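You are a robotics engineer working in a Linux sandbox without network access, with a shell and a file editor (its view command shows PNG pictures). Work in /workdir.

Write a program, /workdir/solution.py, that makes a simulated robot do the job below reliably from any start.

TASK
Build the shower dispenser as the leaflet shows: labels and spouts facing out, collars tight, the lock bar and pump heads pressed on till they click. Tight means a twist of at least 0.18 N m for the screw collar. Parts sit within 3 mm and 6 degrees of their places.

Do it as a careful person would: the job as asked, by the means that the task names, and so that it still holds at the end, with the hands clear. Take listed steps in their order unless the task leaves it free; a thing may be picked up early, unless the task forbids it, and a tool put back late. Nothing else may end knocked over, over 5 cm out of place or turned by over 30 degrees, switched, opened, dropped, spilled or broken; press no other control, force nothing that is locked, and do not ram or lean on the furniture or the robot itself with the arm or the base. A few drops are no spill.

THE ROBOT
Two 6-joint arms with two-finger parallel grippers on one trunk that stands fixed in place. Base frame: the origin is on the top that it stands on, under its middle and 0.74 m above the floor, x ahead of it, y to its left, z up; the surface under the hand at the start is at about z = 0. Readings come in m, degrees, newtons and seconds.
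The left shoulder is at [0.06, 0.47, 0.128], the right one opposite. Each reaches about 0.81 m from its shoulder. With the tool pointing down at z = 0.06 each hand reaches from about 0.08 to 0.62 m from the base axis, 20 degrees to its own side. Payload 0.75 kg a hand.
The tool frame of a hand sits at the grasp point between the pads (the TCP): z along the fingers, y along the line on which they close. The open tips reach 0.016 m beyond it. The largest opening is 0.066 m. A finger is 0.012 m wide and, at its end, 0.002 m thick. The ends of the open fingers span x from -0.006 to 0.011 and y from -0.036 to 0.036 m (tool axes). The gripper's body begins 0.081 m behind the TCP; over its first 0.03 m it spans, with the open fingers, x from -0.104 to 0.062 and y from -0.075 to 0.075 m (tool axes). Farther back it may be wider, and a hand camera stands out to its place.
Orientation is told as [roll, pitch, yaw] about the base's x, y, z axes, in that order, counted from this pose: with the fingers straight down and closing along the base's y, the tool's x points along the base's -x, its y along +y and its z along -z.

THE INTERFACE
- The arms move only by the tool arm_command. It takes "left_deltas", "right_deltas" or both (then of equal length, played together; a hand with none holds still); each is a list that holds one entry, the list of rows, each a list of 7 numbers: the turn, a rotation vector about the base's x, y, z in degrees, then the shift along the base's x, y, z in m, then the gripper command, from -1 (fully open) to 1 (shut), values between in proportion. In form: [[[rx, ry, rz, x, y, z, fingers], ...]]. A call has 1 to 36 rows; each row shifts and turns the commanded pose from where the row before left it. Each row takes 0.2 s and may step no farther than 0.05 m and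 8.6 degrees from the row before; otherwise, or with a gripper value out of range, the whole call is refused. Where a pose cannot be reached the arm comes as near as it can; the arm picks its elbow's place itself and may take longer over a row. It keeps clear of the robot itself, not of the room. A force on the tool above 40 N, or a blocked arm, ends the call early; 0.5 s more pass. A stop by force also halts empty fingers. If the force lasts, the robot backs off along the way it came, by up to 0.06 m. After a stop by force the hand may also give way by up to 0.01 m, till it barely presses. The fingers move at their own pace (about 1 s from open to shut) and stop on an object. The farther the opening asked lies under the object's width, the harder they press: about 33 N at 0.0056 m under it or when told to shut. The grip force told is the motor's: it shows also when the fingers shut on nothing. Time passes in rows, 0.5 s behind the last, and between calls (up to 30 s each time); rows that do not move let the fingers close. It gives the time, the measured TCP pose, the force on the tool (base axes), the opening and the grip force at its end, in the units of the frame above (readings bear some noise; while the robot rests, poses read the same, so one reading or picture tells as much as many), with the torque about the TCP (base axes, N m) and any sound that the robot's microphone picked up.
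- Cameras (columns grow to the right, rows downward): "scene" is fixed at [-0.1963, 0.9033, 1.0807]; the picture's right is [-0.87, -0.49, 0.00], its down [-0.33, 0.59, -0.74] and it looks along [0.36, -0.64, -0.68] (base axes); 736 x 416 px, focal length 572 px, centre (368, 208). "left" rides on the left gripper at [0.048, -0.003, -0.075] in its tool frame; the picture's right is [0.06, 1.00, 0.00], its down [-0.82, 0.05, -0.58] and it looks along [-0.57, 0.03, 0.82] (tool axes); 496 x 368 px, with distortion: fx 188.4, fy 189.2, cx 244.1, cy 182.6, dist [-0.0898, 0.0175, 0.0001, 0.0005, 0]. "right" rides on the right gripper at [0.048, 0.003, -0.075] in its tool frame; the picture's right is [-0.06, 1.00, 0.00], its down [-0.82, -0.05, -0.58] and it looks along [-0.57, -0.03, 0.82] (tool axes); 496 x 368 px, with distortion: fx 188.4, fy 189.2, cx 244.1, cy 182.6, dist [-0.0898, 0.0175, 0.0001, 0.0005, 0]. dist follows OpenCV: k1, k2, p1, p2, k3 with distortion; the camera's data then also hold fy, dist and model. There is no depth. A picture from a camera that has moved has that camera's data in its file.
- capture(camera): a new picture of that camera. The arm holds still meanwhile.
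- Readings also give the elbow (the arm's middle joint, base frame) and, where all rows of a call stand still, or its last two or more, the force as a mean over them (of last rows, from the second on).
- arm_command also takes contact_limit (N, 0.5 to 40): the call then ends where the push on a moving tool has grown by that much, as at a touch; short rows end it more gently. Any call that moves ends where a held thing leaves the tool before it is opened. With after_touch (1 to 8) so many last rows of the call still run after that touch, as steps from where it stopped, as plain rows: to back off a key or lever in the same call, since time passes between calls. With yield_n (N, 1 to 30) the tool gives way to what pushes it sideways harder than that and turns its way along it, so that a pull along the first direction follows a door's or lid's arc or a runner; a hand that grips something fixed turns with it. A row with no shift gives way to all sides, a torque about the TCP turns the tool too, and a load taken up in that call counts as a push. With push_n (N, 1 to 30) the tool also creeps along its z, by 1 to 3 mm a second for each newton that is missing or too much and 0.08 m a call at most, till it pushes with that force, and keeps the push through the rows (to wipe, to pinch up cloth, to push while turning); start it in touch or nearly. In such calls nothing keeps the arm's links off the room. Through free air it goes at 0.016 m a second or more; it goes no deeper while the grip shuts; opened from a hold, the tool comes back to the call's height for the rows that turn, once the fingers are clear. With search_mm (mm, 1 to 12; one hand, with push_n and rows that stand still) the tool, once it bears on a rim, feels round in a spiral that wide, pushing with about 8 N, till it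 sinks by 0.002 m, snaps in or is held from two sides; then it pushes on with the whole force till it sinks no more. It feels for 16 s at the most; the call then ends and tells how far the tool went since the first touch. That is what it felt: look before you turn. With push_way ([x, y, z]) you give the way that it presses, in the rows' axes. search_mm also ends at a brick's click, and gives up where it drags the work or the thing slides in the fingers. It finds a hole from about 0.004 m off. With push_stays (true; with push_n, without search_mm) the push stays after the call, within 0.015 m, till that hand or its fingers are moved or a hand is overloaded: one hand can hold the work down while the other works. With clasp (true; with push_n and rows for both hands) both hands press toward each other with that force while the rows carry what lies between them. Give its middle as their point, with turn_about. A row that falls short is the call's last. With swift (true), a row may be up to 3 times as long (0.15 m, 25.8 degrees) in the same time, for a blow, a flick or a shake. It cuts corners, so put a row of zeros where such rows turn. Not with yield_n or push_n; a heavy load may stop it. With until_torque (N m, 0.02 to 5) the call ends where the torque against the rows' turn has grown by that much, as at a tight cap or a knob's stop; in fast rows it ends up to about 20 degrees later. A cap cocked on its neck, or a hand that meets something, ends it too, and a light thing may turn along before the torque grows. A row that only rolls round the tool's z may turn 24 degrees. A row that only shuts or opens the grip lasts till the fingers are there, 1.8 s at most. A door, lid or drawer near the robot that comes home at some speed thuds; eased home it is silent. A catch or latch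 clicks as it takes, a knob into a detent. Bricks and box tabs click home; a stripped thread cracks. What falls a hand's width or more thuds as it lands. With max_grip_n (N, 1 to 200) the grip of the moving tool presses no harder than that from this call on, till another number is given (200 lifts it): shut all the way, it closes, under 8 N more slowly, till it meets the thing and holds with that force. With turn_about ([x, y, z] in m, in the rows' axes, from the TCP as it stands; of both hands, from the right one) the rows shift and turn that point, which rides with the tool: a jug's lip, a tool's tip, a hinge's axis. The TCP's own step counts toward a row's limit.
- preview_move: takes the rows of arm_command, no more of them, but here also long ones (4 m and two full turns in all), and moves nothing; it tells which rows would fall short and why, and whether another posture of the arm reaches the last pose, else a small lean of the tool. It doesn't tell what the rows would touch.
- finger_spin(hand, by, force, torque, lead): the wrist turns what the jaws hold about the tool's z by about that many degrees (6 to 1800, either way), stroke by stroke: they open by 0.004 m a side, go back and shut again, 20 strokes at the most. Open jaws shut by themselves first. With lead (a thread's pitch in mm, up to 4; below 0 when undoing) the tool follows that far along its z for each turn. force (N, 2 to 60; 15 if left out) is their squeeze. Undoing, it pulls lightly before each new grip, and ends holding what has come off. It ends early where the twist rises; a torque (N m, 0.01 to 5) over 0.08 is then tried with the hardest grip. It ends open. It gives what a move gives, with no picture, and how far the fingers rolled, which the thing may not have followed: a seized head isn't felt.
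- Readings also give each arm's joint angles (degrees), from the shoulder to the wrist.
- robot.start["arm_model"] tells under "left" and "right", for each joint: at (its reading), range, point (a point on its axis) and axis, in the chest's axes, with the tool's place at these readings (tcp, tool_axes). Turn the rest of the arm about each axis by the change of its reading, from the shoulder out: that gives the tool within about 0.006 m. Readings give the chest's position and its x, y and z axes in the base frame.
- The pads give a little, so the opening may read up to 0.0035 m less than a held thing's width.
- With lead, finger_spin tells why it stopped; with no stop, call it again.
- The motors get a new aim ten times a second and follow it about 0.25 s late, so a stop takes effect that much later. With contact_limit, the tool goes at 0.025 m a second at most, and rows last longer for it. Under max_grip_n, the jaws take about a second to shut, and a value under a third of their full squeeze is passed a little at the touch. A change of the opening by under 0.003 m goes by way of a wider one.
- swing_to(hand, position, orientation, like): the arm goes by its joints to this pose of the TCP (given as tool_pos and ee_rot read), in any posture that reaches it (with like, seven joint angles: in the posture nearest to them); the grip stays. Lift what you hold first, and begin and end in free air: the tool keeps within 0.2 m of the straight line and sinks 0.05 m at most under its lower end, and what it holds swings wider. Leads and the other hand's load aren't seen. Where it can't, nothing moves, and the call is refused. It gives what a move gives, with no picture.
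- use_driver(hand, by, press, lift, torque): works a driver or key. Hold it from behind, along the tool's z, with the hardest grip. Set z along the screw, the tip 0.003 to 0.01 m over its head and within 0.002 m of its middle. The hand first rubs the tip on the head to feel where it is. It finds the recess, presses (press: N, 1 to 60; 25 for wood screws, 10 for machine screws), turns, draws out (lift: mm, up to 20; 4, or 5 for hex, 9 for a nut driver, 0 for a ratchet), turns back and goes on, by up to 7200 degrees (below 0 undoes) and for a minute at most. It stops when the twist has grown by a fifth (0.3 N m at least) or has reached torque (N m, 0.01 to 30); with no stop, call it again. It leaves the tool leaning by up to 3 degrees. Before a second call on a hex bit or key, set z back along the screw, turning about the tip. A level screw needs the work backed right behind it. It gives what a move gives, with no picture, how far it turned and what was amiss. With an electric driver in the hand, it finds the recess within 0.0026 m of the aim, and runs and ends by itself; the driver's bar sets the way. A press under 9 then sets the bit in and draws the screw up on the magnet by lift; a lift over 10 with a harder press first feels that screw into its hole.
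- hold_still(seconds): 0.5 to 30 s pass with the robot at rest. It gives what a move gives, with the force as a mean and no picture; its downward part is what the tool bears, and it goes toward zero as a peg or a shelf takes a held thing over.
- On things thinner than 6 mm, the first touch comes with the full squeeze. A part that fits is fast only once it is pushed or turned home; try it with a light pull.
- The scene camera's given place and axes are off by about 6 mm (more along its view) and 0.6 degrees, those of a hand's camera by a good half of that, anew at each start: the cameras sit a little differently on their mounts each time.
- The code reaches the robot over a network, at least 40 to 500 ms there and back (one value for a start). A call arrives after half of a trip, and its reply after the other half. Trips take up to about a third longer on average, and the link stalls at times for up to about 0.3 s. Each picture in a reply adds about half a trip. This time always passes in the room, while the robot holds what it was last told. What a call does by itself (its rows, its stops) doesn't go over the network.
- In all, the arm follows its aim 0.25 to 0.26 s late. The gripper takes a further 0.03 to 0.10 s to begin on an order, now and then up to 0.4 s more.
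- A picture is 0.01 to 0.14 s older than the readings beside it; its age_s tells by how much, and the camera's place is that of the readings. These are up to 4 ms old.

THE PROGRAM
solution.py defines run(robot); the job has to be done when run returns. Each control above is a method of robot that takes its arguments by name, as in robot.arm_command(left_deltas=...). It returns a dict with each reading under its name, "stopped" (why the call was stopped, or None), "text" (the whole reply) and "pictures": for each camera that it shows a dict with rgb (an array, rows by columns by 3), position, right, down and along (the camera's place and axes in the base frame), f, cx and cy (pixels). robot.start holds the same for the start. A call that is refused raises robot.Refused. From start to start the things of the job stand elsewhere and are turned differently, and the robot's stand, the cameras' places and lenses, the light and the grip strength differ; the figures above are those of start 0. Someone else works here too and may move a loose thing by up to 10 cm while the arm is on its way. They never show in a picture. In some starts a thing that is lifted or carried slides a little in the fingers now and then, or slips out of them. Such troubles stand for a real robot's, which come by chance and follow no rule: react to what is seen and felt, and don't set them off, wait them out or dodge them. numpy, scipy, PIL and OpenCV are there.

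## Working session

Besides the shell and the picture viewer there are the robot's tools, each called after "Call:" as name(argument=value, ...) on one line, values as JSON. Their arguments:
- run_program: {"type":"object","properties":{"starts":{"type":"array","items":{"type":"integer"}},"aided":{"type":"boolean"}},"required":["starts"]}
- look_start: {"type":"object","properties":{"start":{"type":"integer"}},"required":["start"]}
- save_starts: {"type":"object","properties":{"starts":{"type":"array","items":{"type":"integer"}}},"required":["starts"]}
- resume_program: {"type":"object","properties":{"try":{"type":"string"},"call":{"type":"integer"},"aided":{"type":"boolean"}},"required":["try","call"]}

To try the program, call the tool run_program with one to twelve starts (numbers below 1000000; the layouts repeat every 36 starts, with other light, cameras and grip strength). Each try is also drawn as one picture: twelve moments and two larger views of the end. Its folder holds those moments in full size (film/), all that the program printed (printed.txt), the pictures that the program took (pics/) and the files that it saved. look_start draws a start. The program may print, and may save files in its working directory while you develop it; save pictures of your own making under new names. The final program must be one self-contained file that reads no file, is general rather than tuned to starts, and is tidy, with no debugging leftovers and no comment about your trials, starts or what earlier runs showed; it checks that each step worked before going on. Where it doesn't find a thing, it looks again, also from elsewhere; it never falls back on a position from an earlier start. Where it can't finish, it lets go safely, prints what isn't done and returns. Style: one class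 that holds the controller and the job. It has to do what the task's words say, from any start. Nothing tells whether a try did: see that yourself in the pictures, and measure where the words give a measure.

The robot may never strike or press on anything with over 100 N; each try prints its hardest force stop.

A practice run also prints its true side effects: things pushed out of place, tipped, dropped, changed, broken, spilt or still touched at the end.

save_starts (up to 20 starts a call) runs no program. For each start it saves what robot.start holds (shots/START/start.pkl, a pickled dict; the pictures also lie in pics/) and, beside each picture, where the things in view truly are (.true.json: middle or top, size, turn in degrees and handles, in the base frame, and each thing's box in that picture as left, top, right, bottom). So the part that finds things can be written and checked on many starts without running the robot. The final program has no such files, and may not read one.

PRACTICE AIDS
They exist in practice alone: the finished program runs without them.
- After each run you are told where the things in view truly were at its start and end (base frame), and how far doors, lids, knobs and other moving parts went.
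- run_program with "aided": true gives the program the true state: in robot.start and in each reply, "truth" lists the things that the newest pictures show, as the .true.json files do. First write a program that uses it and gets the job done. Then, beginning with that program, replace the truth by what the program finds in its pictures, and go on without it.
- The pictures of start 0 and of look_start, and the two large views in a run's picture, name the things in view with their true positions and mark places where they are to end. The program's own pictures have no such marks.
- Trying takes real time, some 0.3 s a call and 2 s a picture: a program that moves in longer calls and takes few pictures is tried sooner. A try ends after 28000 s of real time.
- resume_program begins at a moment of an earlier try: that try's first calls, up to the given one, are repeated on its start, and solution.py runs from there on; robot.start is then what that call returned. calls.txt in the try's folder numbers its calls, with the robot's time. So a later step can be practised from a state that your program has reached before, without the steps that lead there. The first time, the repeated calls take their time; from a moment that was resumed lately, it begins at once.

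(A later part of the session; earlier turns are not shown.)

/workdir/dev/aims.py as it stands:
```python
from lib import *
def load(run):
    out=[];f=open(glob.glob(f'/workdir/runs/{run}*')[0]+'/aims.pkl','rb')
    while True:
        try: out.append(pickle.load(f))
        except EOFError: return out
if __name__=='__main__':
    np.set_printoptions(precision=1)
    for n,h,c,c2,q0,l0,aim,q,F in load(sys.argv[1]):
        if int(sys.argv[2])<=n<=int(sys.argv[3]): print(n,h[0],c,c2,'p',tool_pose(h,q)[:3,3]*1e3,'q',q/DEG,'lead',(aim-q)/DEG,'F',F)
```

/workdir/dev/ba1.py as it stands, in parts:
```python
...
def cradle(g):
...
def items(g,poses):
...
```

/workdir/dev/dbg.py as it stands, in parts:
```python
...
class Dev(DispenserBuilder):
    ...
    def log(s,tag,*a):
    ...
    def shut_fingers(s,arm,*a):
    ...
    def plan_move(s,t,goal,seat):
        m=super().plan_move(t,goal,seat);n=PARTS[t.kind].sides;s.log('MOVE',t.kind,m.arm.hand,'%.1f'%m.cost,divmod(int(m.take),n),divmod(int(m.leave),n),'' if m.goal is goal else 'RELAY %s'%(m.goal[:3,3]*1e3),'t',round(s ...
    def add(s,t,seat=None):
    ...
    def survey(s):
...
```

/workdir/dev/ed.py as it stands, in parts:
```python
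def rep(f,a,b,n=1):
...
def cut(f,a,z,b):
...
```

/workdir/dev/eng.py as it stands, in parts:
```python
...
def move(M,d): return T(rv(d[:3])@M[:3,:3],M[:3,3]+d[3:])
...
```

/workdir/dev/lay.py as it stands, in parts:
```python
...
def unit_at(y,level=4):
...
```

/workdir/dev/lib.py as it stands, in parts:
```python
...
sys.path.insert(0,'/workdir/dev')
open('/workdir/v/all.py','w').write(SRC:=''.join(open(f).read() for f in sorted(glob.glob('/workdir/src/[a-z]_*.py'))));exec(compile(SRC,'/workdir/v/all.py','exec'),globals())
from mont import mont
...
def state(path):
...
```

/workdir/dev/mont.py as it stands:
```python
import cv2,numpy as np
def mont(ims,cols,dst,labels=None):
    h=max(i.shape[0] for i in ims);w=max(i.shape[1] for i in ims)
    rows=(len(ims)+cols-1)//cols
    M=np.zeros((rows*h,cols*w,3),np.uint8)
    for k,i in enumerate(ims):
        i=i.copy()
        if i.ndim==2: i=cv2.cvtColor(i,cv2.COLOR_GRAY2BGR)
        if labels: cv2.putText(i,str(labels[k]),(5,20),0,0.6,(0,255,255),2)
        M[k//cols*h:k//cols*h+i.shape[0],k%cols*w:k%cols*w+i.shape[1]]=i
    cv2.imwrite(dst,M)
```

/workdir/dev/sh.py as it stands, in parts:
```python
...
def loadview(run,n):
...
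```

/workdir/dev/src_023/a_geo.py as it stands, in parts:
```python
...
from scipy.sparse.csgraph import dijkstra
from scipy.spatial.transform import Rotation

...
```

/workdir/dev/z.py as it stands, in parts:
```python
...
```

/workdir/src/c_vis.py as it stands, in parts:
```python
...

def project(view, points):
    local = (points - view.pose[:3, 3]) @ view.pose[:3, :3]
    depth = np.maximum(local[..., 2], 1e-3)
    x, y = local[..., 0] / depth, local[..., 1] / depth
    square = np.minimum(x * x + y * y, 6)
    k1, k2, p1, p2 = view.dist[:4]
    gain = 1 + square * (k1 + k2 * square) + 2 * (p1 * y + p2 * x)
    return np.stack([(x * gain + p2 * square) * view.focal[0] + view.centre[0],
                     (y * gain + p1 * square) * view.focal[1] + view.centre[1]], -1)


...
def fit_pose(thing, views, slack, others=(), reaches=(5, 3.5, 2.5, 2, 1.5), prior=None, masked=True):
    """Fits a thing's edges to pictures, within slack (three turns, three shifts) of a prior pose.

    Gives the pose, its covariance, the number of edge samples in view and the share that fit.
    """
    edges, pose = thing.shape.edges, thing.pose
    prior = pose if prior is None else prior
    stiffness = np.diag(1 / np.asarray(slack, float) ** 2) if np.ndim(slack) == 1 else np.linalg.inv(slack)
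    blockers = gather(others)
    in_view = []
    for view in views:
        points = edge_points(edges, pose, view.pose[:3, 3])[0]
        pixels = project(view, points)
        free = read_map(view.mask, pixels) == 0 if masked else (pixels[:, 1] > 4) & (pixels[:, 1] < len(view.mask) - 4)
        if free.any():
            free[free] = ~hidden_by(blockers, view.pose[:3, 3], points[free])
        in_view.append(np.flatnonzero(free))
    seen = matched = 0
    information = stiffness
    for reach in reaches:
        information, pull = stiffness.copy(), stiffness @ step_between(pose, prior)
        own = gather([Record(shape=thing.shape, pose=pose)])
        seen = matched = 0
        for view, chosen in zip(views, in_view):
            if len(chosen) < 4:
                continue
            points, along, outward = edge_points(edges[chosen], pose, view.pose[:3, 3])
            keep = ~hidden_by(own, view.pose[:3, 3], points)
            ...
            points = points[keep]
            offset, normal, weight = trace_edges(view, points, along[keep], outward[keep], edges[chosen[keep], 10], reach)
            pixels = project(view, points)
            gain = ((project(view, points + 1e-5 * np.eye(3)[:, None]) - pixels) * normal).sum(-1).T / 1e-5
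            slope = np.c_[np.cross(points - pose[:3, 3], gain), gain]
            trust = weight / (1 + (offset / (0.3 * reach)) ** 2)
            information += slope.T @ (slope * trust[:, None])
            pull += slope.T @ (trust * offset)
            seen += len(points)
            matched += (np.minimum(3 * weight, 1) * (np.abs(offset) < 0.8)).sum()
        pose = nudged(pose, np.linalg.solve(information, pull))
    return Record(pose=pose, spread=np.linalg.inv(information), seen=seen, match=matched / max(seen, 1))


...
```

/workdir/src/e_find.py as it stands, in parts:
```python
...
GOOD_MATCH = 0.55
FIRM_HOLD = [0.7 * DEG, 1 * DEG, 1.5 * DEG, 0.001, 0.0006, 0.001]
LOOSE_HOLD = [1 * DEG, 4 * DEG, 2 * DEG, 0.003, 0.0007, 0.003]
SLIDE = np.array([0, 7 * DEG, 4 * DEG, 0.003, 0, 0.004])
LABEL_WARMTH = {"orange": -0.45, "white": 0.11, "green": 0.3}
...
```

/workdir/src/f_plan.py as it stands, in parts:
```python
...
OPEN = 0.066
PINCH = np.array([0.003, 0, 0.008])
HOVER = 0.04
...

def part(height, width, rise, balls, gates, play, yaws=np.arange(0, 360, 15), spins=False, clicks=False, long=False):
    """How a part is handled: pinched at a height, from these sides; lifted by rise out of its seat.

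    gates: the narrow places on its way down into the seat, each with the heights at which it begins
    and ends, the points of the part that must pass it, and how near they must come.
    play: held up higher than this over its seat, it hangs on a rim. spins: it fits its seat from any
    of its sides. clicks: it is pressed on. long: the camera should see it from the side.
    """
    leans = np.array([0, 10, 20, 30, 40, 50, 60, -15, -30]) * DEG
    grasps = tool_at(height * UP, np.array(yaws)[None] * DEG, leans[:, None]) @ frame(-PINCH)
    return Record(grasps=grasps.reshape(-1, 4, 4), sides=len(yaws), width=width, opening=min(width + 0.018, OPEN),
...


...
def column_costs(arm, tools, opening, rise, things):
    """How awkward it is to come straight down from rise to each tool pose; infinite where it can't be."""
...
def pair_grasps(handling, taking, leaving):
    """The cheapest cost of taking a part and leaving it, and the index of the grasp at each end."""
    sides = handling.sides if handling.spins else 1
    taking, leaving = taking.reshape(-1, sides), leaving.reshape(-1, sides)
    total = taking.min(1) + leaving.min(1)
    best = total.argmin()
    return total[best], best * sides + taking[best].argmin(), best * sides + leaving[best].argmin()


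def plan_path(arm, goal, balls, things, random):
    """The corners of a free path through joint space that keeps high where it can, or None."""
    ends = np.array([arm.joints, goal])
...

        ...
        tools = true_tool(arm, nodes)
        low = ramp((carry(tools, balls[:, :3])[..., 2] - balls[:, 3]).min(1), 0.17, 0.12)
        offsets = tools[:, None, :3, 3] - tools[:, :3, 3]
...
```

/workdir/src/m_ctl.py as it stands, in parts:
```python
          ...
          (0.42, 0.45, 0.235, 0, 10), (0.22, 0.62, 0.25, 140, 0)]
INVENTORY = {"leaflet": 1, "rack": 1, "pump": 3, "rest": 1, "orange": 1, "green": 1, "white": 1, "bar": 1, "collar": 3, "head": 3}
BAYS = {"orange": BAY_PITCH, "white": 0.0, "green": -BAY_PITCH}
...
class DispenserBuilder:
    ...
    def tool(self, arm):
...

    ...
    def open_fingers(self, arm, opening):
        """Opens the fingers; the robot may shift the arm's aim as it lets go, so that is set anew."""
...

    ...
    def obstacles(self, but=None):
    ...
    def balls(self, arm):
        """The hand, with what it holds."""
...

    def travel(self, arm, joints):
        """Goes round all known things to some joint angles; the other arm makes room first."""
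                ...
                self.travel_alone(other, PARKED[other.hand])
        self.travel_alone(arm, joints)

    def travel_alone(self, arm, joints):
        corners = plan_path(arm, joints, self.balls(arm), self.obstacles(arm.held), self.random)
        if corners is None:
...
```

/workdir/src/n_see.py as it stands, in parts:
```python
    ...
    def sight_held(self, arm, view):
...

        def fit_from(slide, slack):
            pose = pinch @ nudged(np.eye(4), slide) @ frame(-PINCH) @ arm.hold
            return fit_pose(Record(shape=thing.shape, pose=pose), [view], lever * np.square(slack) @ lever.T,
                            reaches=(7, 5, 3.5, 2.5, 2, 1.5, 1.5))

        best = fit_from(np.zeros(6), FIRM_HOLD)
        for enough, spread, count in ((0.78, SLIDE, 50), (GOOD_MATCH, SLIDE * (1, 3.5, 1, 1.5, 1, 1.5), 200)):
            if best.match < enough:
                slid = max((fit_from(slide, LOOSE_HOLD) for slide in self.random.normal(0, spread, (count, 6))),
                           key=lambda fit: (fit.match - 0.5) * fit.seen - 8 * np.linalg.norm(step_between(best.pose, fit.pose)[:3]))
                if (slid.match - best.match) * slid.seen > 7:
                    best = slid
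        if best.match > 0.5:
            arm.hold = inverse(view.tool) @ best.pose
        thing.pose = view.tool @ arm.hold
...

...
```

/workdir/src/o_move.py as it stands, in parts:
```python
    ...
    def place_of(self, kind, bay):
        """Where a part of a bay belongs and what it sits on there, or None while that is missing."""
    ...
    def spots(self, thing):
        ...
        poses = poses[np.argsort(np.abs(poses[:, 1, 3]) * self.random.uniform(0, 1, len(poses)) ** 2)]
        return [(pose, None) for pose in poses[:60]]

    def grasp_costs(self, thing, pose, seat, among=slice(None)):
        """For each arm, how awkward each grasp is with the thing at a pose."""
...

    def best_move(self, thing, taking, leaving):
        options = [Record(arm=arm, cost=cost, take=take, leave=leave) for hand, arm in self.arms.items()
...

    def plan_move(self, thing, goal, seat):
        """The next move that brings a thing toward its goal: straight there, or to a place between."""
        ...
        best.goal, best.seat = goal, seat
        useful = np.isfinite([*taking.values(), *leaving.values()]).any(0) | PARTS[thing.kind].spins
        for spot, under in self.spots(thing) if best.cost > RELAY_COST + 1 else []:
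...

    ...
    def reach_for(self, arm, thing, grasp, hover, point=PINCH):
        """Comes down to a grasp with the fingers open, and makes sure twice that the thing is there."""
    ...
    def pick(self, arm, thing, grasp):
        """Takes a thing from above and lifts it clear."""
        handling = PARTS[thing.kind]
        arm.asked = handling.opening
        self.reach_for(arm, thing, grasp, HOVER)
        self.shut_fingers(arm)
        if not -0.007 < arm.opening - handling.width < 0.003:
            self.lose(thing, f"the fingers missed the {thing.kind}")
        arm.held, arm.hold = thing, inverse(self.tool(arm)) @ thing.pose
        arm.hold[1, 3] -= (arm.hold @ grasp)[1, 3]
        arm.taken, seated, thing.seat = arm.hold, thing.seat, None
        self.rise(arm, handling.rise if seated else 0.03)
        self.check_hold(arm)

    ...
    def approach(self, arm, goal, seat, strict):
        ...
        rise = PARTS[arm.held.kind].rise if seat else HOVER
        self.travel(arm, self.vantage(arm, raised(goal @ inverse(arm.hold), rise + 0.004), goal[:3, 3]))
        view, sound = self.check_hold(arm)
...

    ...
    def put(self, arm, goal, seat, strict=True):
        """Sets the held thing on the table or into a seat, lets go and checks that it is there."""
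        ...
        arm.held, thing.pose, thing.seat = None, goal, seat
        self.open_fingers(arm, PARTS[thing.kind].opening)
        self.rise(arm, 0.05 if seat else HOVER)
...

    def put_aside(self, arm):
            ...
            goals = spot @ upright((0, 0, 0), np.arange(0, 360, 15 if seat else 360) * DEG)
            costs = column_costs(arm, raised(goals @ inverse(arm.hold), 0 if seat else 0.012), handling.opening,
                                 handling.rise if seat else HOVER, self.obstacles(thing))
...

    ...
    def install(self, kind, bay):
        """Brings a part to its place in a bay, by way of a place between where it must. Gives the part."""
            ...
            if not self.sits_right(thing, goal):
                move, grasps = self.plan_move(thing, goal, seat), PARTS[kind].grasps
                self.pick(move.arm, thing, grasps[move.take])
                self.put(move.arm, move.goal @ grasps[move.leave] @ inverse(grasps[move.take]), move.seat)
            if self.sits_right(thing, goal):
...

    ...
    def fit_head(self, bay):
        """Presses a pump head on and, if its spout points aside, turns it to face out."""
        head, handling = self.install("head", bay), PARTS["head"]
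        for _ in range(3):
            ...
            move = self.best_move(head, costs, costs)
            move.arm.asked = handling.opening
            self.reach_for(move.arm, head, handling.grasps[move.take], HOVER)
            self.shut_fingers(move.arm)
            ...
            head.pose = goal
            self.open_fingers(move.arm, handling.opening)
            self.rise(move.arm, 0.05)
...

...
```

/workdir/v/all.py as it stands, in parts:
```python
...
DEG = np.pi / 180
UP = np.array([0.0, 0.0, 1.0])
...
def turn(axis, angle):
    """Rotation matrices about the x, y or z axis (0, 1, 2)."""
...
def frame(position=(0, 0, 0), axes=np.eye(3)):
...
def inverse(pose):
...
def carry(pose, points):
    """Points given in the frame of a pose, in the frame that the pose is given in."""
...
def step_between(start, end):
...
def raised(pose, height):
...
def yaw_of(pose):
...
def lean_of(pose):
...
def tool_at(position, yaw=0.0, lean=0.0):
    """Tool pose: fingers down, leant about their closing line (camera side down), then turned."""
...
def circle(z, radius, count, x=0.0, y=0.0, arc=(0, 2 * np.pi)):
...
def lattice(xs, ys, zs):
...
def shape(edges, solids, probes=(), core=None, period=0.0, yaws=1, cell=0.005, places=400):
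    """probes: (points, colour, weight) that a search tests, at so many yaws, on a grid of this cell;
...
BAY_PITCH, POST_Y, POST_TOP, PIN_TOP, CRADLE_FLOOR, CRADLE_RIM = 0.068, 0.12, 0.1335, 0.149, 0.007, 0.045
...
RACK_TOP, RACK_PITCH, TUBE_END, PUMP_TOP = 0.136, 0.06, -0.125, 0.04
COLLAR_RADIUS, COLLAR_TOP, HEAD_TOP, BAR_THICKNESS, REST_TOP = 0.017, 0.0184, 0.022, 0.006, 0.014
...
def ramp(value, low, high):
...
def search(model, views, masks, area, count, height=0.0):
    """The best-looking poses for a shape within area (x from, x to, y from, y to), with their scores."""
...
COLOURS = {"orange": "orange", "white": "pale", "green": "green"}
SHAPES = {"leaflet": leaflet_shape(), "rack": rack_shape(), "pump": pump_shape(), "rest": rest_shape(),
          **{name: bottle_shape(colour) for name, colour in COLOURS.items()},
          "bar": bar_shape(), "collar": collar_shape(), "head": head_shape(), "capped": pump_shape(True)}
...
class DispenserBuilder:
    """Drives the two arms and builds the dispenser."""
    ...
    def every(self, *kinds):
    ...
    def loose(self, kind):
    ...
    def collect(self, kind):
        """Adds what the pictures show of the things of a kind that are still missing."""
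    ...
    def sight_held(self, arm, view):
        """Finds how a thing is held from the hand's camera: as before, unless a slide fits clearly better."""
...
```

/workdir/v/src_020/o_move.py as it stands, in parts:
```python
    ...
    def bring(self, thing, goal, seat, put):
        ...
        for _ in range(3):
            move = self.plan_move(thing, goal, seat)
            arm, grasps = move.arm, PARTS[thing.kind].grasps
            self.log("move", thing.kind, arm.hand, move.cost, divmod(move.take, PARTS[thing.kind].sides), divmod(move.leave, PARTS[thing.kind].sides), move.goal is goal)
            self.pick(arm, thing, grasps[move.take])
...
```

```bash
cd /workdir; grep -B6 -A6 "bar slipped" runs/023_start2/log.txt | cut -c1-140;  grep -B5 -A4 "orange slipped" runs/025_start1/log.txt | cut -c1-140; cd dev; python3 aims.py 023_start2 540 548 | cut -c1-170
```

```text
534 lower (2.3 11.4) (1.0 0.2) [-0.2 -0.9  1.6]
536 shut 53.4 28.2
541 held bar m0.80/80 [-0.1  0.2  0. ] [-0.   0.3  0.2] T [0.253, -0.012, 0.206] y90 t1 z0.203
541 sight/approach cradle m0.72/40 [ 0.   0.  -0.1] [-0.1 -0.5  0.1] 
543 held bar m0.82/80 [ 0.1 -0.  -0. ] [-0.   0.  -0.2] T [0.252, -0.051, 0.2] y90 t0 z0.196
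544   # arm_command {'stopped': 'stopped in row 6 (left hand): the held thing left the tool'}
544 SETBACK the bar slipped out of the fingers 960.4
547 look_at seek
550 look_at seek
553 add bar [250.9 -48.7 133.9] 0 0 m0.92/104 T [0.25, -0.05, 0.138] y90 t0 z0.135
553 MOVE bar right 0.4 (0 0) (0 0)  t 982
557 sight/reach_for bar m0.84/62 [ 0.7 -0.  -0. ] [-0.3  0.1 -0.2] T [0.25, -0.05, 0.138] y90 t0 z0.135
559 sight/reach_for bar m0.87/60 [ 0.1  0.  -0.2] [-0.2  0.1  0.1] T [0.25, -0.05, 0.138] y90 t0 z0.135
60 MOVE orange left 0.6 (1 20) (1 20)  t 125
63 sight/reach_for orange m0.86/80 [0.  0.  0.5] [ 0.  -0.1 -0.4] T [0.404, 0.105, 0.071] y-105 t0 z0.0 0.5
65 sight/reach_for orange m0.83/79 [ 0.  -0.   0.1] [-0.1  0.2 -0.1] T [0.404, 0.105, 0.071] y-105 t0 z0.0 0.4
68 lower (0.9 9.0) (2.1 -0.9) [-4.8  4.4 -1. ]
70 shut 25.9 24.3
71 SETBACK the orange slipped out of the fingers 174.2
74 look_at seek
76 add orange [403.2 106.7  -0. ] -17 0 m0.79/80 T [0.402, 0.106, 0.071] y-106 t0 z0.0
76 look_at face
80 MOVE orange left 0.9 (1 19) (1 19)  t 196
540 l follow sweep p [252.8  -6.4 221.1] q [ -66.    21.5   63.    -5.    81.3 -152.8] lead [-0.1 -0.4 -1.  -0.6  0.1 -0.6] F [-1.8  6.2 -3.3]
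542 l follow glide p [251.7 -46.3 214.3] q [ -68.    31.1   48.5   -4.6   86.2 -155.3] lead [-0.2 -0.3 -1.7 -0.6  0.9 -0.6] F [-4.6 10.3 -5.8]
547 l follow glide p [251.1 -46.7 221.3] q [ -68.    31.6   46.3   -4.7   87.9 -155.2] lead [ 0.  -0.3 -0.9  0.  -0.1 -0.5] F [-4.3 10.2 -4.1]
548 l follow sweep p [299.9 500.2 270.3] q [  7.  -21.8 103.9   0.2  97.8  96.9] lead [ 0.3 -0.8 -0.1 -0.   0.3  0.3] F [4.8 0.7 3.5]
```

```bash
cd /workdir; cp -r src dev/src_027; cd dev; cat > t.py <<'E'
from ed import *
cut('f_plan.py','def part(','HOPS = ','''def pinches(point, width, yaws=range(0, 360, 10), risk=0.0):
    """Grasps at a point of a part, from these sides and at each lean. risk: their cost at a seat, for each lean."""
    tools = tool_at(point, np.array(yaws)[None] * DEG, LEANS[:, None]) @ frame(-PINCH)
    grasps = np.recarray(tools.shape[:2], [("tool", float, (4, 4)), ("width", float), ("opening", float), ("risk", float)])
    grasps.tool, grasps.width, grasps.opening, grasps.risk = tools, width, min(width + 0.018, OPEN), np.reshape(risk, (-1, 1))
    return grasps


def part(grasps, rise, balls, gates, play, spins=False, clicks=False):
    """How a part is handled: by these sets of grasps, and lifted by rise out of its seat.

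    gates: the narrow places on its way down into the seat, each with the heights at which it begins
    and ends, the points of the part that must pass it, and how near they must come.
    play: held up higher than this over its seat, it hangs on a rim. spins: it fits its seat from any
    of its sides. clicks: it is pressed on.
    """
    return Record(grasps=np.concatenate([one.ravel() for one in grasps]).view(np.recarray), sides=grasps[0].shape[1] if spins else 1,
                  rise=rise, balls=np.array(balls, float), gates=gates, play=play, clicks=clicks)


LEANS = np.array([0, 10, 20, 30, 40, 50, 60, -10, -20, -30]) * DEG
SEEN_END_ON = LEANS < 0
FOOT, PIN_HOLES = np.zeros(3), lattice([0], [-POST_Y, POST_Y], [0])
BOTTLE_PART = part([pinches(0.1345 * UP, 0.0256, range(0, 360, 15), 6 * SEEN_END_ON)], 0.052,
                   [(0, 0, z, 0.032) for z in (0.026, 0.05, 0.075, 0.1)], [(0.045, 0.028, FOOT, 0.0009), (0.007, 0, FOOT, 0.004)], 0.006)
PARTS = {**dict.fromkeys(COLOURS, BOTTLE_PART),
         "pump": part([pinches(0.0145 * UP, 0.0138, range(0, 360, 15), 5 * SEEN_END_ON)], 0.137,
                      [(0, 0, -0.003, 0.014)] + [(0, 0, z, 0.008) for z in np.linspace(-0.12, -0.02, 8)],
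                      [(0.133, 0.098, TUBE_END * UP, 0.0015), (0.04, 0, FOOT, 0.001)], 0.006, spins=True),
         "collar": part([pinches(0.0115 * UP, 0.0344)], 0.054, [(x, y, 0.009, 0.012) for x, y, _ in circle(0, 0.008, 4)],
                        [(0.051, 0.026, FOOT, 0.0012), (0.02, 0, FOOT, 0.0005)], 0.003, spins=True),
         "bar": part([pinches(height * UP, 0.054, (90, 270), risk) for height, risk in ((-0.002, 0), (0.001, 1.5), (0.0085, 12))], 0.068,
                     [(x, y, 0.003, 0.011) for x, y, _ in lattice([-0.018, 0.018], np.linspace(-0.123, 0.123, 13), [0])],
                     [(0.028, 0, PIN_HOLES, 0.0008)], 0.007, spins=True, clicks=True),
         "head": part([pinches(0.013 * UP, 0.0252, np.add.outer([0, 180], [-24, -12, 0, 12, 24]).ravel()),
                       pinches(0.013 * UP, 0.0252, (-38, 38, 142, 218), 1.0),
                       pinches((-0.0123, 0, 0.014), 0.0497, (80, 90, 100, 260, 270, 280), np.inf)], HOVER,
                      [(0, 0, 0.011, 0.014), (-0.02, 0, 0.018, 0.006), (-0.032, 0, 0.018, 0.006)],
                      [(0.018, 0, FOOT, 0.0005)], 0.009, clicks=True)}
''')
rep('f_plan.py','''    sides = handling.sides if handling.spins else 1
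    taking, leaving = taking.reshape(-1, sides), leaving.reshape(-1, sides)
    total = taking.min(1) + leaving.min(1)
    best = total.argmin()
    return total[best], best * sides + taking[best].argmin(), best * sides + leaving[best].argmin()''','''    taking, leaving = taking.reshape(-1, handling.sides), leaving.reshape(-1, handling.sides)
    total = taking.min(1) + leaving.min(1)
    best, grasps = total.argmin(), handling.grasps.reshape(taking.shape)
    return total[best], grasps[best, taking[best].argmin()], grasps[best, leaving[best].argmin()]''')
rep('f_plan.py','and the index of the grasp at each end','and the grasp at each end')
rep('f_plan.py','''def plan_path(arm, goal, balls, things, random):
    """The corners of a free path through joint space that keeps high where it can, or None."""''','''def plan_path(arm, goal, balls, things, high, random):
    """The corners of a free path through joint space, or None. high: it keeps above the bottles where it can."""''')
rep('f_plan.py',"low = ramp((carry(tools, balls[:, :3])[..., 2] - balls[:, 3]).min(1), 0.17, 0.12)","low = high * ramp((carry(tools, balls[:, :3])[..., 2] - balls[:, 3]).min(1), 0.17, 0.12)")
rep('m_ctl.py','def travel(self, arm, joints):','def travel(self, arm, joints, high=True):')
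rep('m_ctl.py','''        self.travel_alone(arm, joints)

    def travel_alone(self, arm, joints):
        corners = plan_path(arm, joints, self.balls(arm), self.obstacles(arm.held), self.random)''','''        self.travel_alone(arm, joints, high)

    def travel_alone(self, arm, joints, high=True):
        corners = plan_path(arm, joints, self.balls(arm), self.obstacles(arm.held), high, self.random)''')
rep('m_ctl.py','"pump": 3, "rest": 1, "orange": 1, "green": 1, "white": 1, "bar": 1, "collar"','"pump": 3, "orange": 1, "green": 1, "white": 1, "bar": 1, "rest": 1, "collar"')
rep('o_move.py','''        return [(pose, None) for pose in poses[:60]]''','''        propped = [raised(rest.pose, REST_TOP) for rest in self.every("rest") if thing.kind == "bar"]
        return [(pose, None) for pose in [*propped, *poses[:60]]]''')
cut('o_move.py','    def grasp_costs(','    def best_move(','''    def grasp_costs(self, thing, pose, seat, among=True):
        """For each arm, how awkward each grasp is with the thing at a pose."""
        handling, pose = PARTS[thing.kind], raised(pose, max(-pose[2, 3], 0))
        things, grasps = self.obstacles(thing) + [Record(shape=thing.shape, pose=pose)], handling.grasps
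        costs = {hand: np.where(among, grasps.risk if seat else 0, np.inf) + self.restless * self.random.uniform(0, 1, len(grasps))
                 for hand in self.arms}
        for hand, arm in self.arms.items():
            for opening in np.unique(grasps.opening[np.isfinite(costs[hand])]):
                alike = np.isfinite(costs[hand]) & (grasps.opening == opening)
                costs[hand][alike] += column_costs(arm, pose @ grasps.tool[alike], opening, handling.rise if seat else HOVER, things)
        return costs

''')
rep('o_move.py','.any(0) | PARTS[thing.kind].spins','.any(0) | (PARTS[thing.kind].sides > 1)')
rep('o_move.py','''        handling = PARTS[thing.kind]
        arm.asked = handling.opening
        self.reach_for(arm, thing, grasp, HOVER)
        self.shut_fingers(arm)
        if not -0.007 < arm.opening - handling.width < 0.003:''','''        arm.asked = grasp.opening
        self.reach_for(arm, thing, grasp.tool, HOVER)
        self.shut_fingers(arm)
        if not -0.007 < arm.opening - grasp.width < 0.003:''')
rep('o_move.py','''        arm.hold[1, 3] -= (arm.hold @ grasp)[1, 3]
        arm.taken, seated, thing.seat = arm.hold, thing.seat, None
        self.rise(arm, handling.rise if seated else 0.03)''','''        arm.hold[1, 3] -= (arm.hold @ grasp.tool)[1, 3]
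        arm.grasp, arm.taken, seated, thing.seat = grasp, arm.hold, thing.seat, None
        self.rise(arm, PARTS[thing.kind].rise if seated else 0.03)''')
rep('o_move.py','''rise + 0.004), goal[:3, 3]))''','''rise + 0.004), goal[:3, 3]),
                    high=seat is not None or arm.held.kind in BAYS)''')
rep('o_move.py','self.open_fingers(arm, PARTS[thing.kind].opening)','self.open_fingers(arm, arm.grasp.opening)')
rep('o_move.py','0 if seat else 0.012), handling.opening,','0 if seat else 0.012), arm.grasp.opening,')
rep('o_move.py','''                move, grasps = self.plan_move(thing, goal, seat), PARTS[kind].grasps
                self.pick(move.arm, thing, grasps[move.take])
                self.put(move.arm, move.goal @ grasps[move.leave] @ inverse(grasps[move.take]), move.seat)''','''                move = self.plan_move(thing, goal, seat)
                self.pick(move.arm, thing, move.take)
                self.put(move.arm, move.goal @ move.leave.tool @ inverse(move.take.tool), move.seat)''')
rep('o_move.py','head, handling = self.install("head", bay), PARTS["head"]','head = self.install("head", bay)')
rep('o_move.py','''            move.arm.asked = handling.opening
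            self.reach_for(move.arm, head, handling.grasps[move.take], HOVER)''','''            move.arm.asked = move.take.opening
            self.reach_for(move.arm, head, move.take.tool, HOVER)''')
rep('o_move.py','self.open_fingers(move.arm, handling.opening)','self.open_fingers(move.arm, move.take.opening)')
s=open('dbg.py').read()
s=s.replace("n=PARTS[t.kind].sides;s.log('MOVE',t.kind,m.arm.hand,'%.1f'%m.cost,divmod(int(m.take),n),divmod(int(m.leave),n),","s.log('MOVE',t.kind,m.arm.hand,'%.1f'%m.cost,gs(m.take),gs(m.leave),")
s=s.replace("TN={","def gs(g): return 'l%.0f y%.0f z%.1f'%(np.arcsin(-g.tool[2,0])/DEG,yaw_of(g.tool)/DEG+180,carry(g.tool,PINCH)[2]*1e3)\nTN={")
open('dbg.py','w').write(s)
E
python3 t.py; cat > t.py <<'E'
from lay import *
np.set_printoptions(precision=1)
def gs(g): return 'l%.0f y%.0f z%.1f'%(np.arcsin(-g.tool[2,0])/DEG,yaw_of(g.tool)/DEG+180,carry(g.tool,PINCH)[2]*1e3)
B=state('/workdir/runs/027_start10/end.state');B.restless=0
for h in B.loose('head'):
    t0=time.time();g,seat=B.place_of('head','white');m=B.plan_move(h,g,seat);print(m.arm.hand,m.cost,gs(m.take),gs(m.leave),m.goal[:3,3]*1e3,time.time()-t0)
for r in sorted(glob.glob('/workdir/runs/02[57]_*/survey.state')):
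    B=state(r);B.restless=0;had=bool(B.every('rest'));B.things=[t for t in B.things if t.kind not in('rest','collar','head')];B.collect('rest')
    bar=B.every('bar')[0];B.things=[t for t in B.things if t.kind in('cradle','leaflet','rack','rest','bar')]+[t for t in unit_at(B.cradle.pose[:2,3],3)[2:]]
    t0=time.time();g,seat=B.place_of('bar','bar');m=B.plan_move(bar,g,seat)
    print(r.split('/')[3],had,[(t.pose[:2,3]*1e3,round(t.match,2)) for t in B.every('rest')],'z%.0f t%.0f'%(bar.pose[2,3]*1e3,lean_of(bar.pose)/DEG),m.arm.hand,'%.1f'%m.cost,gs(m.take),gs(m.leave),m.goal[:3,3]*1e3,'%.1fs'%(time.time()-t0))
E
python3 t.py
```

```text
right 3.125860915885614 l20 y142 z13.0 l20 y142 z13.0 [303.9  -4.  176.3] 0.3201618194580078
right 4.2293201463585985 l-20 y142 z13.0 l-20 y142 z13.0 [ 185.  -137.1    0. ] 8.113651037216187
025_start1 True [(array([241.2, 217.3]), np.float64(0.83))] z11 t5 left 3.0 l-30 y270 z-2.0 l-30 y90 z-2.0 [301.6 -98.9 133.5] 0.2s
025_start10 True [(array([246.8, 322. ]), np.float64(0.71))] z2 t1 left 4.4 l-0 y270 z8.5 l-0 y270 z8.5 [246.8 322.   13.5] 5.0s
025_start12 True [(array([246.9, 418.4]), np.float64(0.8))] z-0 t1 left 4.2 l-0 y270 z8.5 l-0 y270 z8.5 [246.9 418.4  13.8] 4.6s
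025_start3 True [(array([191.8, 368.4]), np.float64(0.79))] z-0 t0 left 8.1 l-20 y270 z8.5 l-20 y270 z8.5 [191.8 368.4  13.7] 4.6s
025_start5 True [(array([194.2, 166.3]), np.float64(0.79))] z-1 t0 left 5.9 l-0 y270 z8.5 l-0 y270 z8.5 [194.2 166.3  13.4] 4.7s
025_start7 False [] z14 t0 left 2.1 l20 y270 z-2.0 l20 y270 z-2.0 [302.  -46.7 133.5] 0.2s
025_start8 True [(array([189.9, 265.2]), np.float64(0.77))] z12 t15 left 5.5 l-0 y270 z8.5 l-0 y270 z8.5 [189.9 265.2  13.4] 5.4s
025_start9 True [(array([238.6, 216.9]), np.float64(0.76))] z10 t5 left 4.5 l-30 y90 z1.0 l-30 y90 z1.0 [298.5 -99.4 133.5] 4.4s
027_start10 True [(array([247.2, 321.8]), np.float64(0.73))] z2 t1 left 4.4 l-0 y270 z8.5 l-0 y270 z8.5 [247.2 321.8  13.3] 5.1s
027_start12 True [(array([247. , 418.2]), np.float64(0.79))] z-0 t1 left 4.2 l-0 y270 z8.5 l-0 y270 z8.5 [247.  418.2  13.7] 4.7s
027_start14 False [(array([237.1, 265.4]), np.float64(0.71))] z13 t1 left 2.1 l20 y270 z-2.0 l20 y270 z-2.0 [294.5 -51.1 133.5] 0.2s
027_start15 True [(array([236.5, 222.9]), np.float64(0.76))] z8 t4 right 2.6 l-0 y90 z1.0 l-0 y90 z1.0 [ 293.1 -101.7  133.5] 0.2s
027_start16 False [(array([234.4, 323.9]), np.float64(0.76))] z11 t3 left 1.4 l10 y270 z-2.0 l10 y270 z-2.0 [297.6   0.4 133.5] 0.1s
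027_start17 True [(array([232.3, 417.4]), np.float64(0.8))] z0 t0 left 6.1 l-20 y90 z8.5 l-20 y270 z8.5 [232.3 417.4  13.6] 4.5s
027_start18 False [(array([237.8, 324. ]), np.float64(0.68))] z2 t1 left 4.4 l-0 y270 z8.5 l-0 y270 z8.5 [237.8 324.   14. ] 3.2s
027_start7 False [] z14 t0 left 2.1 l20 y270 z-2.0 l20 y270 z-2.0 [302.3 -46.  133.5] 0.1s
```

```bash
cd /workdir/dev; cat > hb.py <<'E'
"benchmark of the held fit: python3 hb.py kinds count"
from sh import *
import re
np.set_printoptions(precision=1)
B=DispenserBuilder.__new__(DispenserBuilder);B.random=np.random.default_rng(0);rng=np.random.default_rng(1)
def cases(kinds):
    out=[]
    for d in sorted(glob.glob('/workdir/runs/02[5-9]_start*')):
        for l in open(d+'/log.txt'):
            m=re.match(r'(\d+) held (\w+) m([\d.]+)/\d+ \[(.*?)\] \[(.*?)\] (.*)',l)
            if m and m[2] in kinds and re.search(r' t[01] ',m[6]) and np.linalg.norm(np.array(m[4].split(),float))<1.2 and np.linalg.norm(np.array(m[5].split(),float))<1.5: out.append((d.split('/')[-1],int(m[1]),m[2]))
    return out
def go(v,kind,pose):
    t=Record(kind=kind,shape=SHAPES[kind],pose=pose);arm=Record(held=t,hold=inverse(v.tool)@pose);f=B.sight_held(arm,v);return t.pose,f
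if __name__=='__main__':
  kinds=sys.argv[1].split(',');C=cases(kinds);res={}
  for k in rng.permutation(len(C))[:int(sys.argv[2])]:
    run,n,kind=C[k];v=loadview(run,n);true=[f for f in v.fits if f.kind==kind][0].pose;pin=v.tool@frame(PINCH)
    for name,dz,sw in (('none',0,0),('down',rng.uniform(2,9),rng.normal(0,1)),('swing',rng.uniform(0,4),rng.choice([-1,1])*rng.uniform(4,24))):
        start=raised(pin@frame((0,0,0),turn(1,sw*DEG))@inverse(pin)@true,dz/1e3);p,f=go(v,kind,start)
        e=step_between(true,p);ea,es=lean_of(inverse(true)@p)/DEG,np.linalg.norm(e[3:])*1e3;bad=ea>2 or es>2.5
        res.setdefault(name,[]).append(bad)
        if bad and len(sys.argv)>3: print(run,n,kind,name,'dz%.1f sw%.1f lean%.0f'%(dz,sw,np.arcsin(-(inverse(true)@v.tool)[2,0])/DEG),'err %.1f deg %.1f mm m%.2f'%(ea,es,f.match))
  print(kinds,{k:(sum(x),len(x)) for k,x in res.items()})
  if 'green' in kinds:
    for run,n,kind in (('027_start12',152,'green'),('027_start15',72,'orange'),('027_start17',72,'orange')):
        v=loadview(run,n);p,f=go(v,kind,v.tool@v.hold);d=step_between(v.tool@v.hold,p);print(run,n,d[:3]/DEG,d[3:]*1e3,'m%.2f'%f.match)
E
time python3 hb.py orange,white,green 40 v; python3 z.py 120 2 027_start15 72 76 bare 72 027_start17 bare 72
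```

```text
Traceback (most recent call last):
  File "/workdir/dev/hb.py", line 16, in <module>
    kinds=sys.argv[1].split(',');C=cases(kinds);res={}
                                   ~~~~~^^^^^^^
  File "/workdir/dev/hb.py", line 9, in cases
    for l in open(d+'/log.txt'):
             ~~~~^^^^^^^^^^^^^^
FileNotFoundError: [Errno 2] No such file or directory: '/workdir/runs/026_start7/log.txt'

real	0m0.897s
user	0m0.807s
sys	0m0.080s
```

View /workdir/v/a.png

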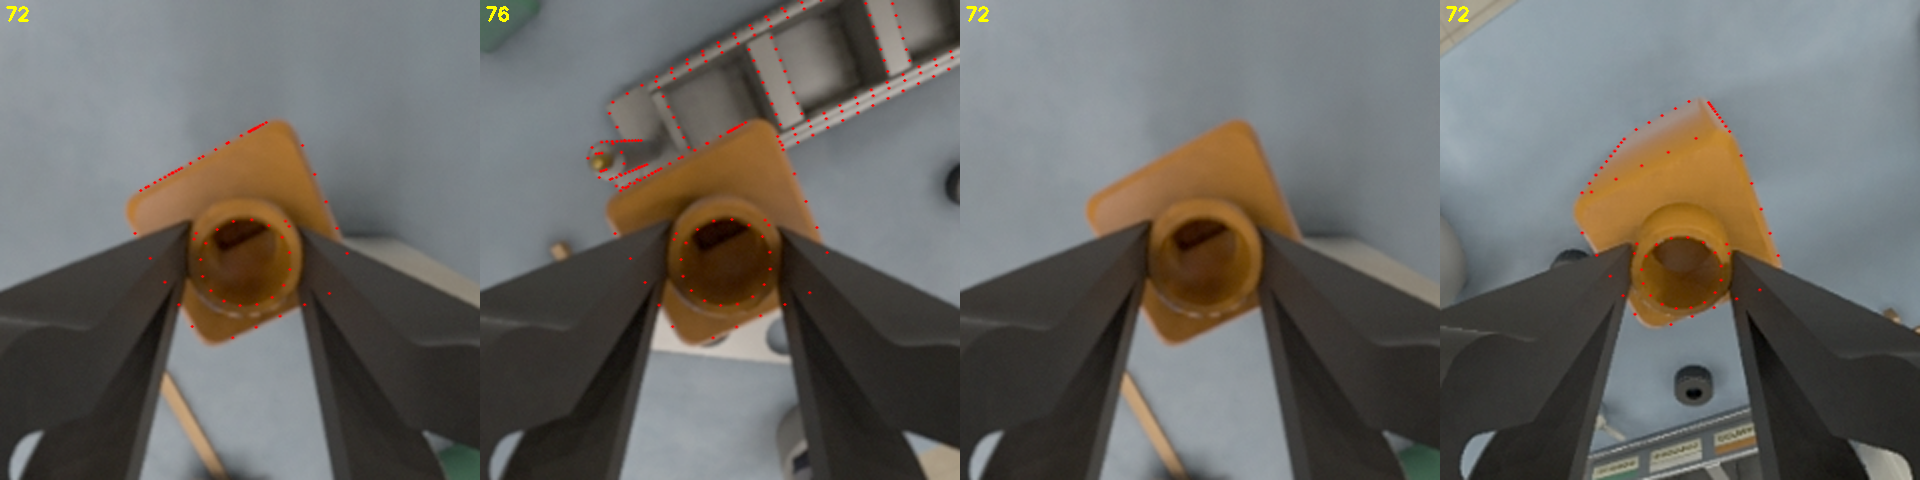

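```bash
cd /workdir/dev; sed -i "s/02\[5-9\]_start/02[5789]_start/" hb.py; time python3 hb.py orange,white,green 40 v
```

```text
025_start8 141 white down dz6.6 sw-0.7 lean-15 err 2.3 deg 5.1 mm m0.86
025_start8 141 white swing dz3.5 sw-20.2 lean-15 err 8.8 deg 21.9 mm m0.67
025_start12 163 green down dz4.4 sw0.4 lean0 err 13.8 deg 33.1 mm m0.83
025_start12 163 green swing dz0.8 sw23.9 lean0 err 12.7 deg 30.0 mm m0.58
025_start7 162 green swing dz0.3 sw19.3 lean1 err 6.8 deg 19.3 mm m0.73
025_start5 171 green down dz6.9 sw0.0 lean10 err 20.5 deg 47.4 mm m0.74
025_start5 171 green swing dz1.5 sw-12.4 lean10 err 20.4 deg 47.4 mm m0.77
027_start18 160 green down dz6.7 sw-1.0 lean30 err 0.6 deg 7.1 mm m0.62
027_start18 160 green swing dz2.3 sw-18.5 lean30 err 1.4 deg 3.1 mm m0.56
027_start15 352 green swing dz1.3 sw15.5 lean-30 err 17.2 deg 34.8 mm m0.66
025_start3 171 green swing dz3.2 sw-19.2 lean10 err 20.0 deg 38.9 mm m0.73
025_start3 124 white down dz6.2 sw-0.3 lean-1 err 2.0 deg 6.1 mm m0.78
025_start9 152 green down dz8.8 sw0.8 lean-29 err 13.5 deg 27.5 mm m0.74
025_start9 152 green swing dz1.2 sw20.9 lean-29 err 17.3 deg 40.9 mm m0.64
027_start15 357 green down dz2.9 sw2.1 lean-30 err 1.2 deg 3.4 mm m0.60
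027_start15 357 green swing dz0.8 sw8.6 lean-30 err 17.4 deg 35.5 mm m0.68
025_start10 77 orange down dz7.9 sw0.2 lean-0 err 12.7 deg 30.7 mm m0.80
025_start10 77 orange swing dz3.9 sw-16.5 lean-0 err 12.8 deg 31.2 mm m0.83
027_start16 73 orange down dz6.5 sw-0.1 lean-0 err 17.8 deg 38.2 mm m0.86
025_start12 174 green down dz5.5 sw0.8 lean0 err 0.0 deg 4.1 mm m0.64
027_start12 75 orange swing dz3.6 sw-10.1 lean-0 err 13.9 deg 32.9 mm m0.82
027_start16 83 orange swing dz1.6 sw16.1 lean-1 err 19.3 deg 45.3 mm m0.74
025_start1 147 white down dz8.0 sw2.0 lean29 err 0.8 deg 7.8 mm m0.64
025_start9 160 green down dz7.5 sw-0.0 lean-30 err 13.5 deg 28.1 mm m0.72
025_start9 160 green swing dz0.3 sw14.8 lean-30 err 13.4 deg 27.9 mm m0.81
027_start12 87 orange down dz7.4 sw0.5 lean-0 err 0.3 deg 6.9 mm m0.60
025_start12 118 white swing dz2.3 sw23.0 lean-0 err 9.1 deg 22.0 mm m0.63
025_start5 74 orange down dz7.6 sw-0.4 lean0 err 11.1 deg 26.6 mm m0.80
027_start10 75 orange swing dz0.1 sw-12.6 lean0 err 13.9 deg 33.3 mm m0.80
027_start15 359 green down dz3.5 sw-0.5 lean-30 err 0.9 deg 3.8 mm m0.66
027_start15 359 green swing dz1.9 sw-21.7 lean-30 err 10.5 deg 19.8 mm m0.65
027_start14 75 orange down dz4.2 sw-0.2 lean10 err 0.2 deg 2.9 mm m0.66
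025_start9 154 green down dz8.7 sw0.0 lean-30 err 13.3 deg 27.9 mm m0.72
025_start9 154 green swing dz1.4 sw-6.6 lean-30 err 13.1 deg 27.3 mm m0.71
['orange', 'white', 'green'] {'none': (np.int64(0), 40), 'down': (np.int64(17), 40), 'swing': (np.int64(17), 40)}
027_start12 152 [ -3.2 -12.9  -0.4] [28.7 -7.2  6.8] m0.86
027_start15 72 [ 2.1 -1.4  0.3] [3.  4.5 0.1] m0.92
027_start17 72 [ 0.1 -0.1 -0.7] [ 0.4  0.4 -9.1] m0.93
real	2m13.007s
user	2m12.773s
sys	0m0.100s
```

```bash
cd /workdir/dev; cat > t.py <<'E'
from ed import *
rep('c_vis.py','''    Gives the pose, its covariance, the number of edge samples in view and the share that fit.
''','''    Gives the pose, its covariance, the number of edge samples in view, the share that fit, and the
    proof: how many more fit than not, where samples that crowd together in a picture count as one.
''')
rep('c_vis.py','''    seen = matched = 0
    information = stiffness
''','''    seen = matched = proof = 0
    information = stiffness
''')
rep('c_vis.py','''        seen = matched = 0
        for view''','''        seen = matched = proof = 0
        for view''')
rep('c_vis.py','''            seen += len(points)
            matched += (np.minimum(3 * weight, 1) * (np.abs(offset) < 0.8)).sum()
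''','''            fits = np.minimum(3 * weight, 1) * (np.abs(offset) < 0.8)
            seen, matched = seen + len(points), matched + fits.sum()
            proof += (2 * fits - 1) @ (1 / np.maximum(1 - cdist(pixels, pixels) / CROWD, 0).sum(1))
''')
rep('c_vis.py','match=matched / max(seen, 1))','match=matched / max(seen, 1), proof=proof)')
rep('c_vis.py','def project(view','CROWD = 6\n\n\ndef project(view')
rep('a_geo.py','from scipy.spatial.transform','from scipy.spatial.distance import cdist\nfrom scipy.spatial.transform')
cut('n_see.py','        def fit_from(','        if best.match > 0.5:','''        def fit_from(slide, slack):
            pose = raised(pinch @ frame(axes=turn(1, slide[0]) @ turn(2, slide[1])) @ frame(-PINCH) @ arm.hold, -slide[2])
            return fit_pose(Record(shape=thing.shape, pose=pose), [view], lever * np.square(slack) @ lever.T,
                            reaches=(7, 5, 3.5, 2.5, 2, 1.5, 1.5))

        def merit(fit):
            return fit.proof - PEN * np.linalg.norm(step_between(view.tool @ arm.hold, fit.pose)[:3])

        best = fit_from(np.zeros(3), FIRM_HOLD)
        for enough, slides in SLIDES:
            if best.match < enough:
                slid = max((fit_from(slide, LOOSE_HOLD) for slide in slides), key=merit)
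                best = slid if merit(slid) > merit(best) + MAR else best
''')
rep('e_find.py','SLIDE = np.array([0, 7 * DEG, 4 * DEG, 0.003, 0, 0.004])','''PEN, MAR = 20, 4
SLIDES = [(0.9, lattice([0], [0], [0.003, 0.006, 0.009])), (0.78, lattice(np.arange(-24, 25, 4) * DEG, [0], [0, 0.004, 0.008])),
          (GOOD_MATCH, lattice(np.arange(-50, 51, 5) * DEG, np.array([-8, 0, 8]) * DEG, [-0.004, 0, 0.005]))]''')
E
python3 t.py;  time python3 hb.py orange,white,green 40 v
```

```text
025_start8 141 white swing dz3.5 sw-20.2 lean-15 err 2.3 deg 5.1 mm m0.94
027_start18 160 green swing dz2.3 sw-18.5 lean30 err 1.3 deg 3.0 mm m0.67
025_start9 152 green swing dz1.2 sw20.9 lean-29 err 17.3 deg 40.6 mm m0.70
027_start16 83 orange swing dz1.6 sw16.1 lean-1 err 18.1 deg 42.2 mm m0.77
025_start9 160 green swing dz0.3 sw14.8 lean-30 err 12.6 deg 29.8 mm m0.74
025_start9 154 green swing dz1.4 sw-6.6 lean-30 err 1.1 deg 2.9 mm m0.83
['orange', 'white', 'green'] {'none': (np.int64(0), 40), 'down': (np.int64(0), 40), 'swing': (np.int64(6), 40)}
027_start12 152 [ 0.4  1.1 -0.1] [-2.8  1.2 -4.3] m0.80
027_start15 72 [ 2.1 -0.4  0.1] [ 0.8  4.4 -0.4] m0.84
027_start17 72 [ 0.1 -0.1 -0.6] [ 0.4  0.3 -9. ] m0.92
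real	1m2.239s
user	1m2.042s
sys	0m0.108s
```

```bash
cd /workdir/dev; sed -i "s#glob.glob('/workdir/src/\[a-z\]_\*.py')#glob.glob(os.environ.get('SRC','/workdir/src')+'/[a-z]_*.py')#" lib.py; (for k in pump collar head bar; do python3 hb.py $k 30; done > ../v/new.txt 2>&1 &) ; for k in pump collar head bar; do SRC=/workdir/dev/src_027 python3 hb.py $k 30; done; sleep 5; cat ../v/new.txt
```

```text
['pump'] {'none': (np.int64(0), 30), 'down': (np.int64(10), 30), 'swing': (np.int64(12), 30)}
['collar'] {'none': (np.int64(0), 30), 'down': (np.int64(2), 30), 'swing': (np.int64(7), 30)}
['head'] {'none': (np.int64(0), 30), 'down': (np.int64(12), 30), 'swing': (np.int64(23), 30)}
['bar'] {'none': (np.int64(0), 30), 'down': (np.int64(0), 30), 'swing': (np.int64(1), 30)}
['pump'] {'none': (np.int64(0), 30), 'down': (np.int64(3), 30), 'swing': (np.int64(11), 30)}
['collar'] {'none': (np.int64(0), 30), 'down': (np.int64(1), 30), 'swing': (np.int64(7), 30)}
['head'] {'none': (np.int64(2), 30), 'down': (np.int64(6), 30), 'swing': (np.int64(24), 30)}
['bar'] {'none': (np.int64(0), 30), 'down': (np.int64(1), 30), 'swing': (np.int64(0), 30)}
```

```bash
cd /workdir/dev; (python3 hb.py pump 30 v > ../v/new.txt 2>&1 &); python3 hb.py head 30 v; sleep 3; cat ../v/new.txt
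```

```text
025_start3 632 head swing dz3.4 sw14.2 lean-1 err 12.3 deg 1.9 mm m0.81
027_start14 839 head swing dz3.3 sw17.7 lean2 err 10.5 deg 1.7 mm m0.78
027_start15 913 head swing dz3.2 sw-5.6 lean-0 err 2.9 deg 1.1 mm m0.83
025_start9 637 head swing dz3.5 sw-13.4 lean10 err 7.1 deg 2.1 mm m0.81
027_start15 918 head swing dz2.6 sw20.1 lean0 err 2.5 deg 0.6 mm m0.89
027_start14 776 head swing dz1.9 sw-12.5 lean-30 err 13.1 deg 5.6 mm m0.90
027_start7 746 head none dz0.0 sw0.0 lean0 err 16.8 deg 3.9 mm m0.84
027_start7 746 head swing dz2.7 sw22.4 lean0 err 10.2 deg 1.6 mm m0.80
027_start14 804 head swing dz2.6 sw-19.4 lean-0 err 15.3 deg 2.9 mm m0.73
027_start16 844 head none dz0.0 sw0.0 lean10 err 10.7 deg 1.4 mm m0.89
027_start16 844 head down dz3.5 sw-1.2 lean10 err 10.5 deg 1.3 mm m0.89
027_start16 844 head swing dz0.3 sw-20.5 lean10 err 14.7 deg 3.0 mm m0.62
025_start9 639 head swing dz1.0 sw12.4 lean11 err 6.7 deg 0.7 mm m0.82
025_start1 714 head swing dz2.5 sw20.2 lean-1 err 12.6 deg 1.7 mm m0.85
025_start9 730 head swing dz0.8 sw8.9 lean-0 err 5.3 deg 1.7 mm m0.96
025_start3 731 head swing dz1.0 sw19.3 lean2 err 2.1 deg 1.4 mm m0.93
027_start16 899 head down dz6.9 sw0.0 lean-30 err 1.1 deg 3.6 mm m0.88
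027_start16 899 head swing dz1.5 sw-17.3 lean-30 err 15.5 deg 5.2 mm m0.81
027_start15 820 head swing dz3.4 sw-18.5 lean-1 err 18.0 deg 4.5 mm m0.77
025_start1 676 head swing dz1.5 sw-8.1 lean10 err 5.3 deg 0.6 mm m0.80
027_start14 774 head down dz4.0 sw-0.8 lean-30 err 1.1 deg 4.5 mm m1.00
027_start14 774 head swing dz1.3 sw-15.5 lean-30 err 15.6 deg 4.3 mm m0.82
027_start7 749 head down dz8.4 sw-1.0 lean1 err 2.4 deg 0.7 mm m0.81
027_start7 749 head swing dz2.0 sw5.5 lean1 err 5.3 deg 2.0 mm m0.81
027_start15 825 head down dz5.4 sw1.5 lean-0 err 2.6 deg 0.7 mm m0.72
027_start15 825 head swing dz0.5 sw19.7 lean-0 err 5.9 deg 1.2 mm m0.82
025_start9 732 head swing dz2.1 sw7.0 lean-0 err 5.2 deg 1.3 mm m0.91
027_start10 688 head swing dz1.2 sw6.5 lean-0 err 2.5 deg 1.2 mm m0.83
027_start16 903 head swing dz3.9 sw-17.9 lean-30 err 13.7 deg 4.0 mm m0.83
025_start1 740 head swing dz1.6 sw22.8 lean0 err 2.5 deg 0.7 mm m0.73
027_start14 771 head down dz3.4 sw2.0 lean-30 err 2.0 deg 3.2 mm m0.90
027_start14 771 head swing dz3.0 sw16.8 lean-30 err 16.1 deg 5.8 mm m0.78
['head'] {'none': (np.int64(2), 30), 'down': (np.int64(6), 30), 'swing': (np.int64(24), 30)}
025_start8 275 pump swing dz0.7 sw4.1 lean10 err 2.4 deg 1.2 mm m0.85
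025_start5 213 pump swing dz2.6 sw-21.3 lean10 err 3.0 deg 1.5 mm m0.89
027_start10 279 pump down dz3.4 sw-1.5 lean10 err 0.4 deg 2.8 mm m0.87
027_start10 279 pump swing dz1.0 sw-5.5 lean10 err 3.6 deg 1.7 mm m0.78
027_start15 438 pump down dz3.8 sw-0.2 lean10 err 4.4 deg 2.7 mm m0.77
027_start15 483 pump down dz4.2 sw-0.3 lean0 err 0.0 deg 3.9 mm m0.81
027_start18 238 pump swing dz3.1 sw19.4 lean20 err 3.9 deg 2.8 mm m0.70
027_start7 240 pump swing dz2.8 sw10.2 lean10 err 2.8 deg 1.2 mm m0.82
025_start1 307 pump swing dz0.8 sw23.8 lean10 err 2.6 deg 1.4 mm m0.79
025_start7 245 pump swing dz1.8 sw22.1 lean10 err 3.1 deg 1.0 mm m0.85
025_start8 307 pump swing dz4.0 sw-9.2 lean10 err 3.3 deg 0.7 mm m0.87
025_start7 247 pump swing dz3.2 sw11.3 lean10 err 5.0 deg 2.9 mm m0.78
025_start3 294 pump swing dz1.8 sw11.4 lean20 err 3.5 deg 1.3 mm m0.85
025_start10 259 pump swing dz3.1 sw5.5 lean20 err 5.6 deg 1.8 mm m0.83
['pump'] {'none': (np.int64(0), 30), 'down': (np.int64(3), 30), 'swing': (np.int64(11), 30)}
```

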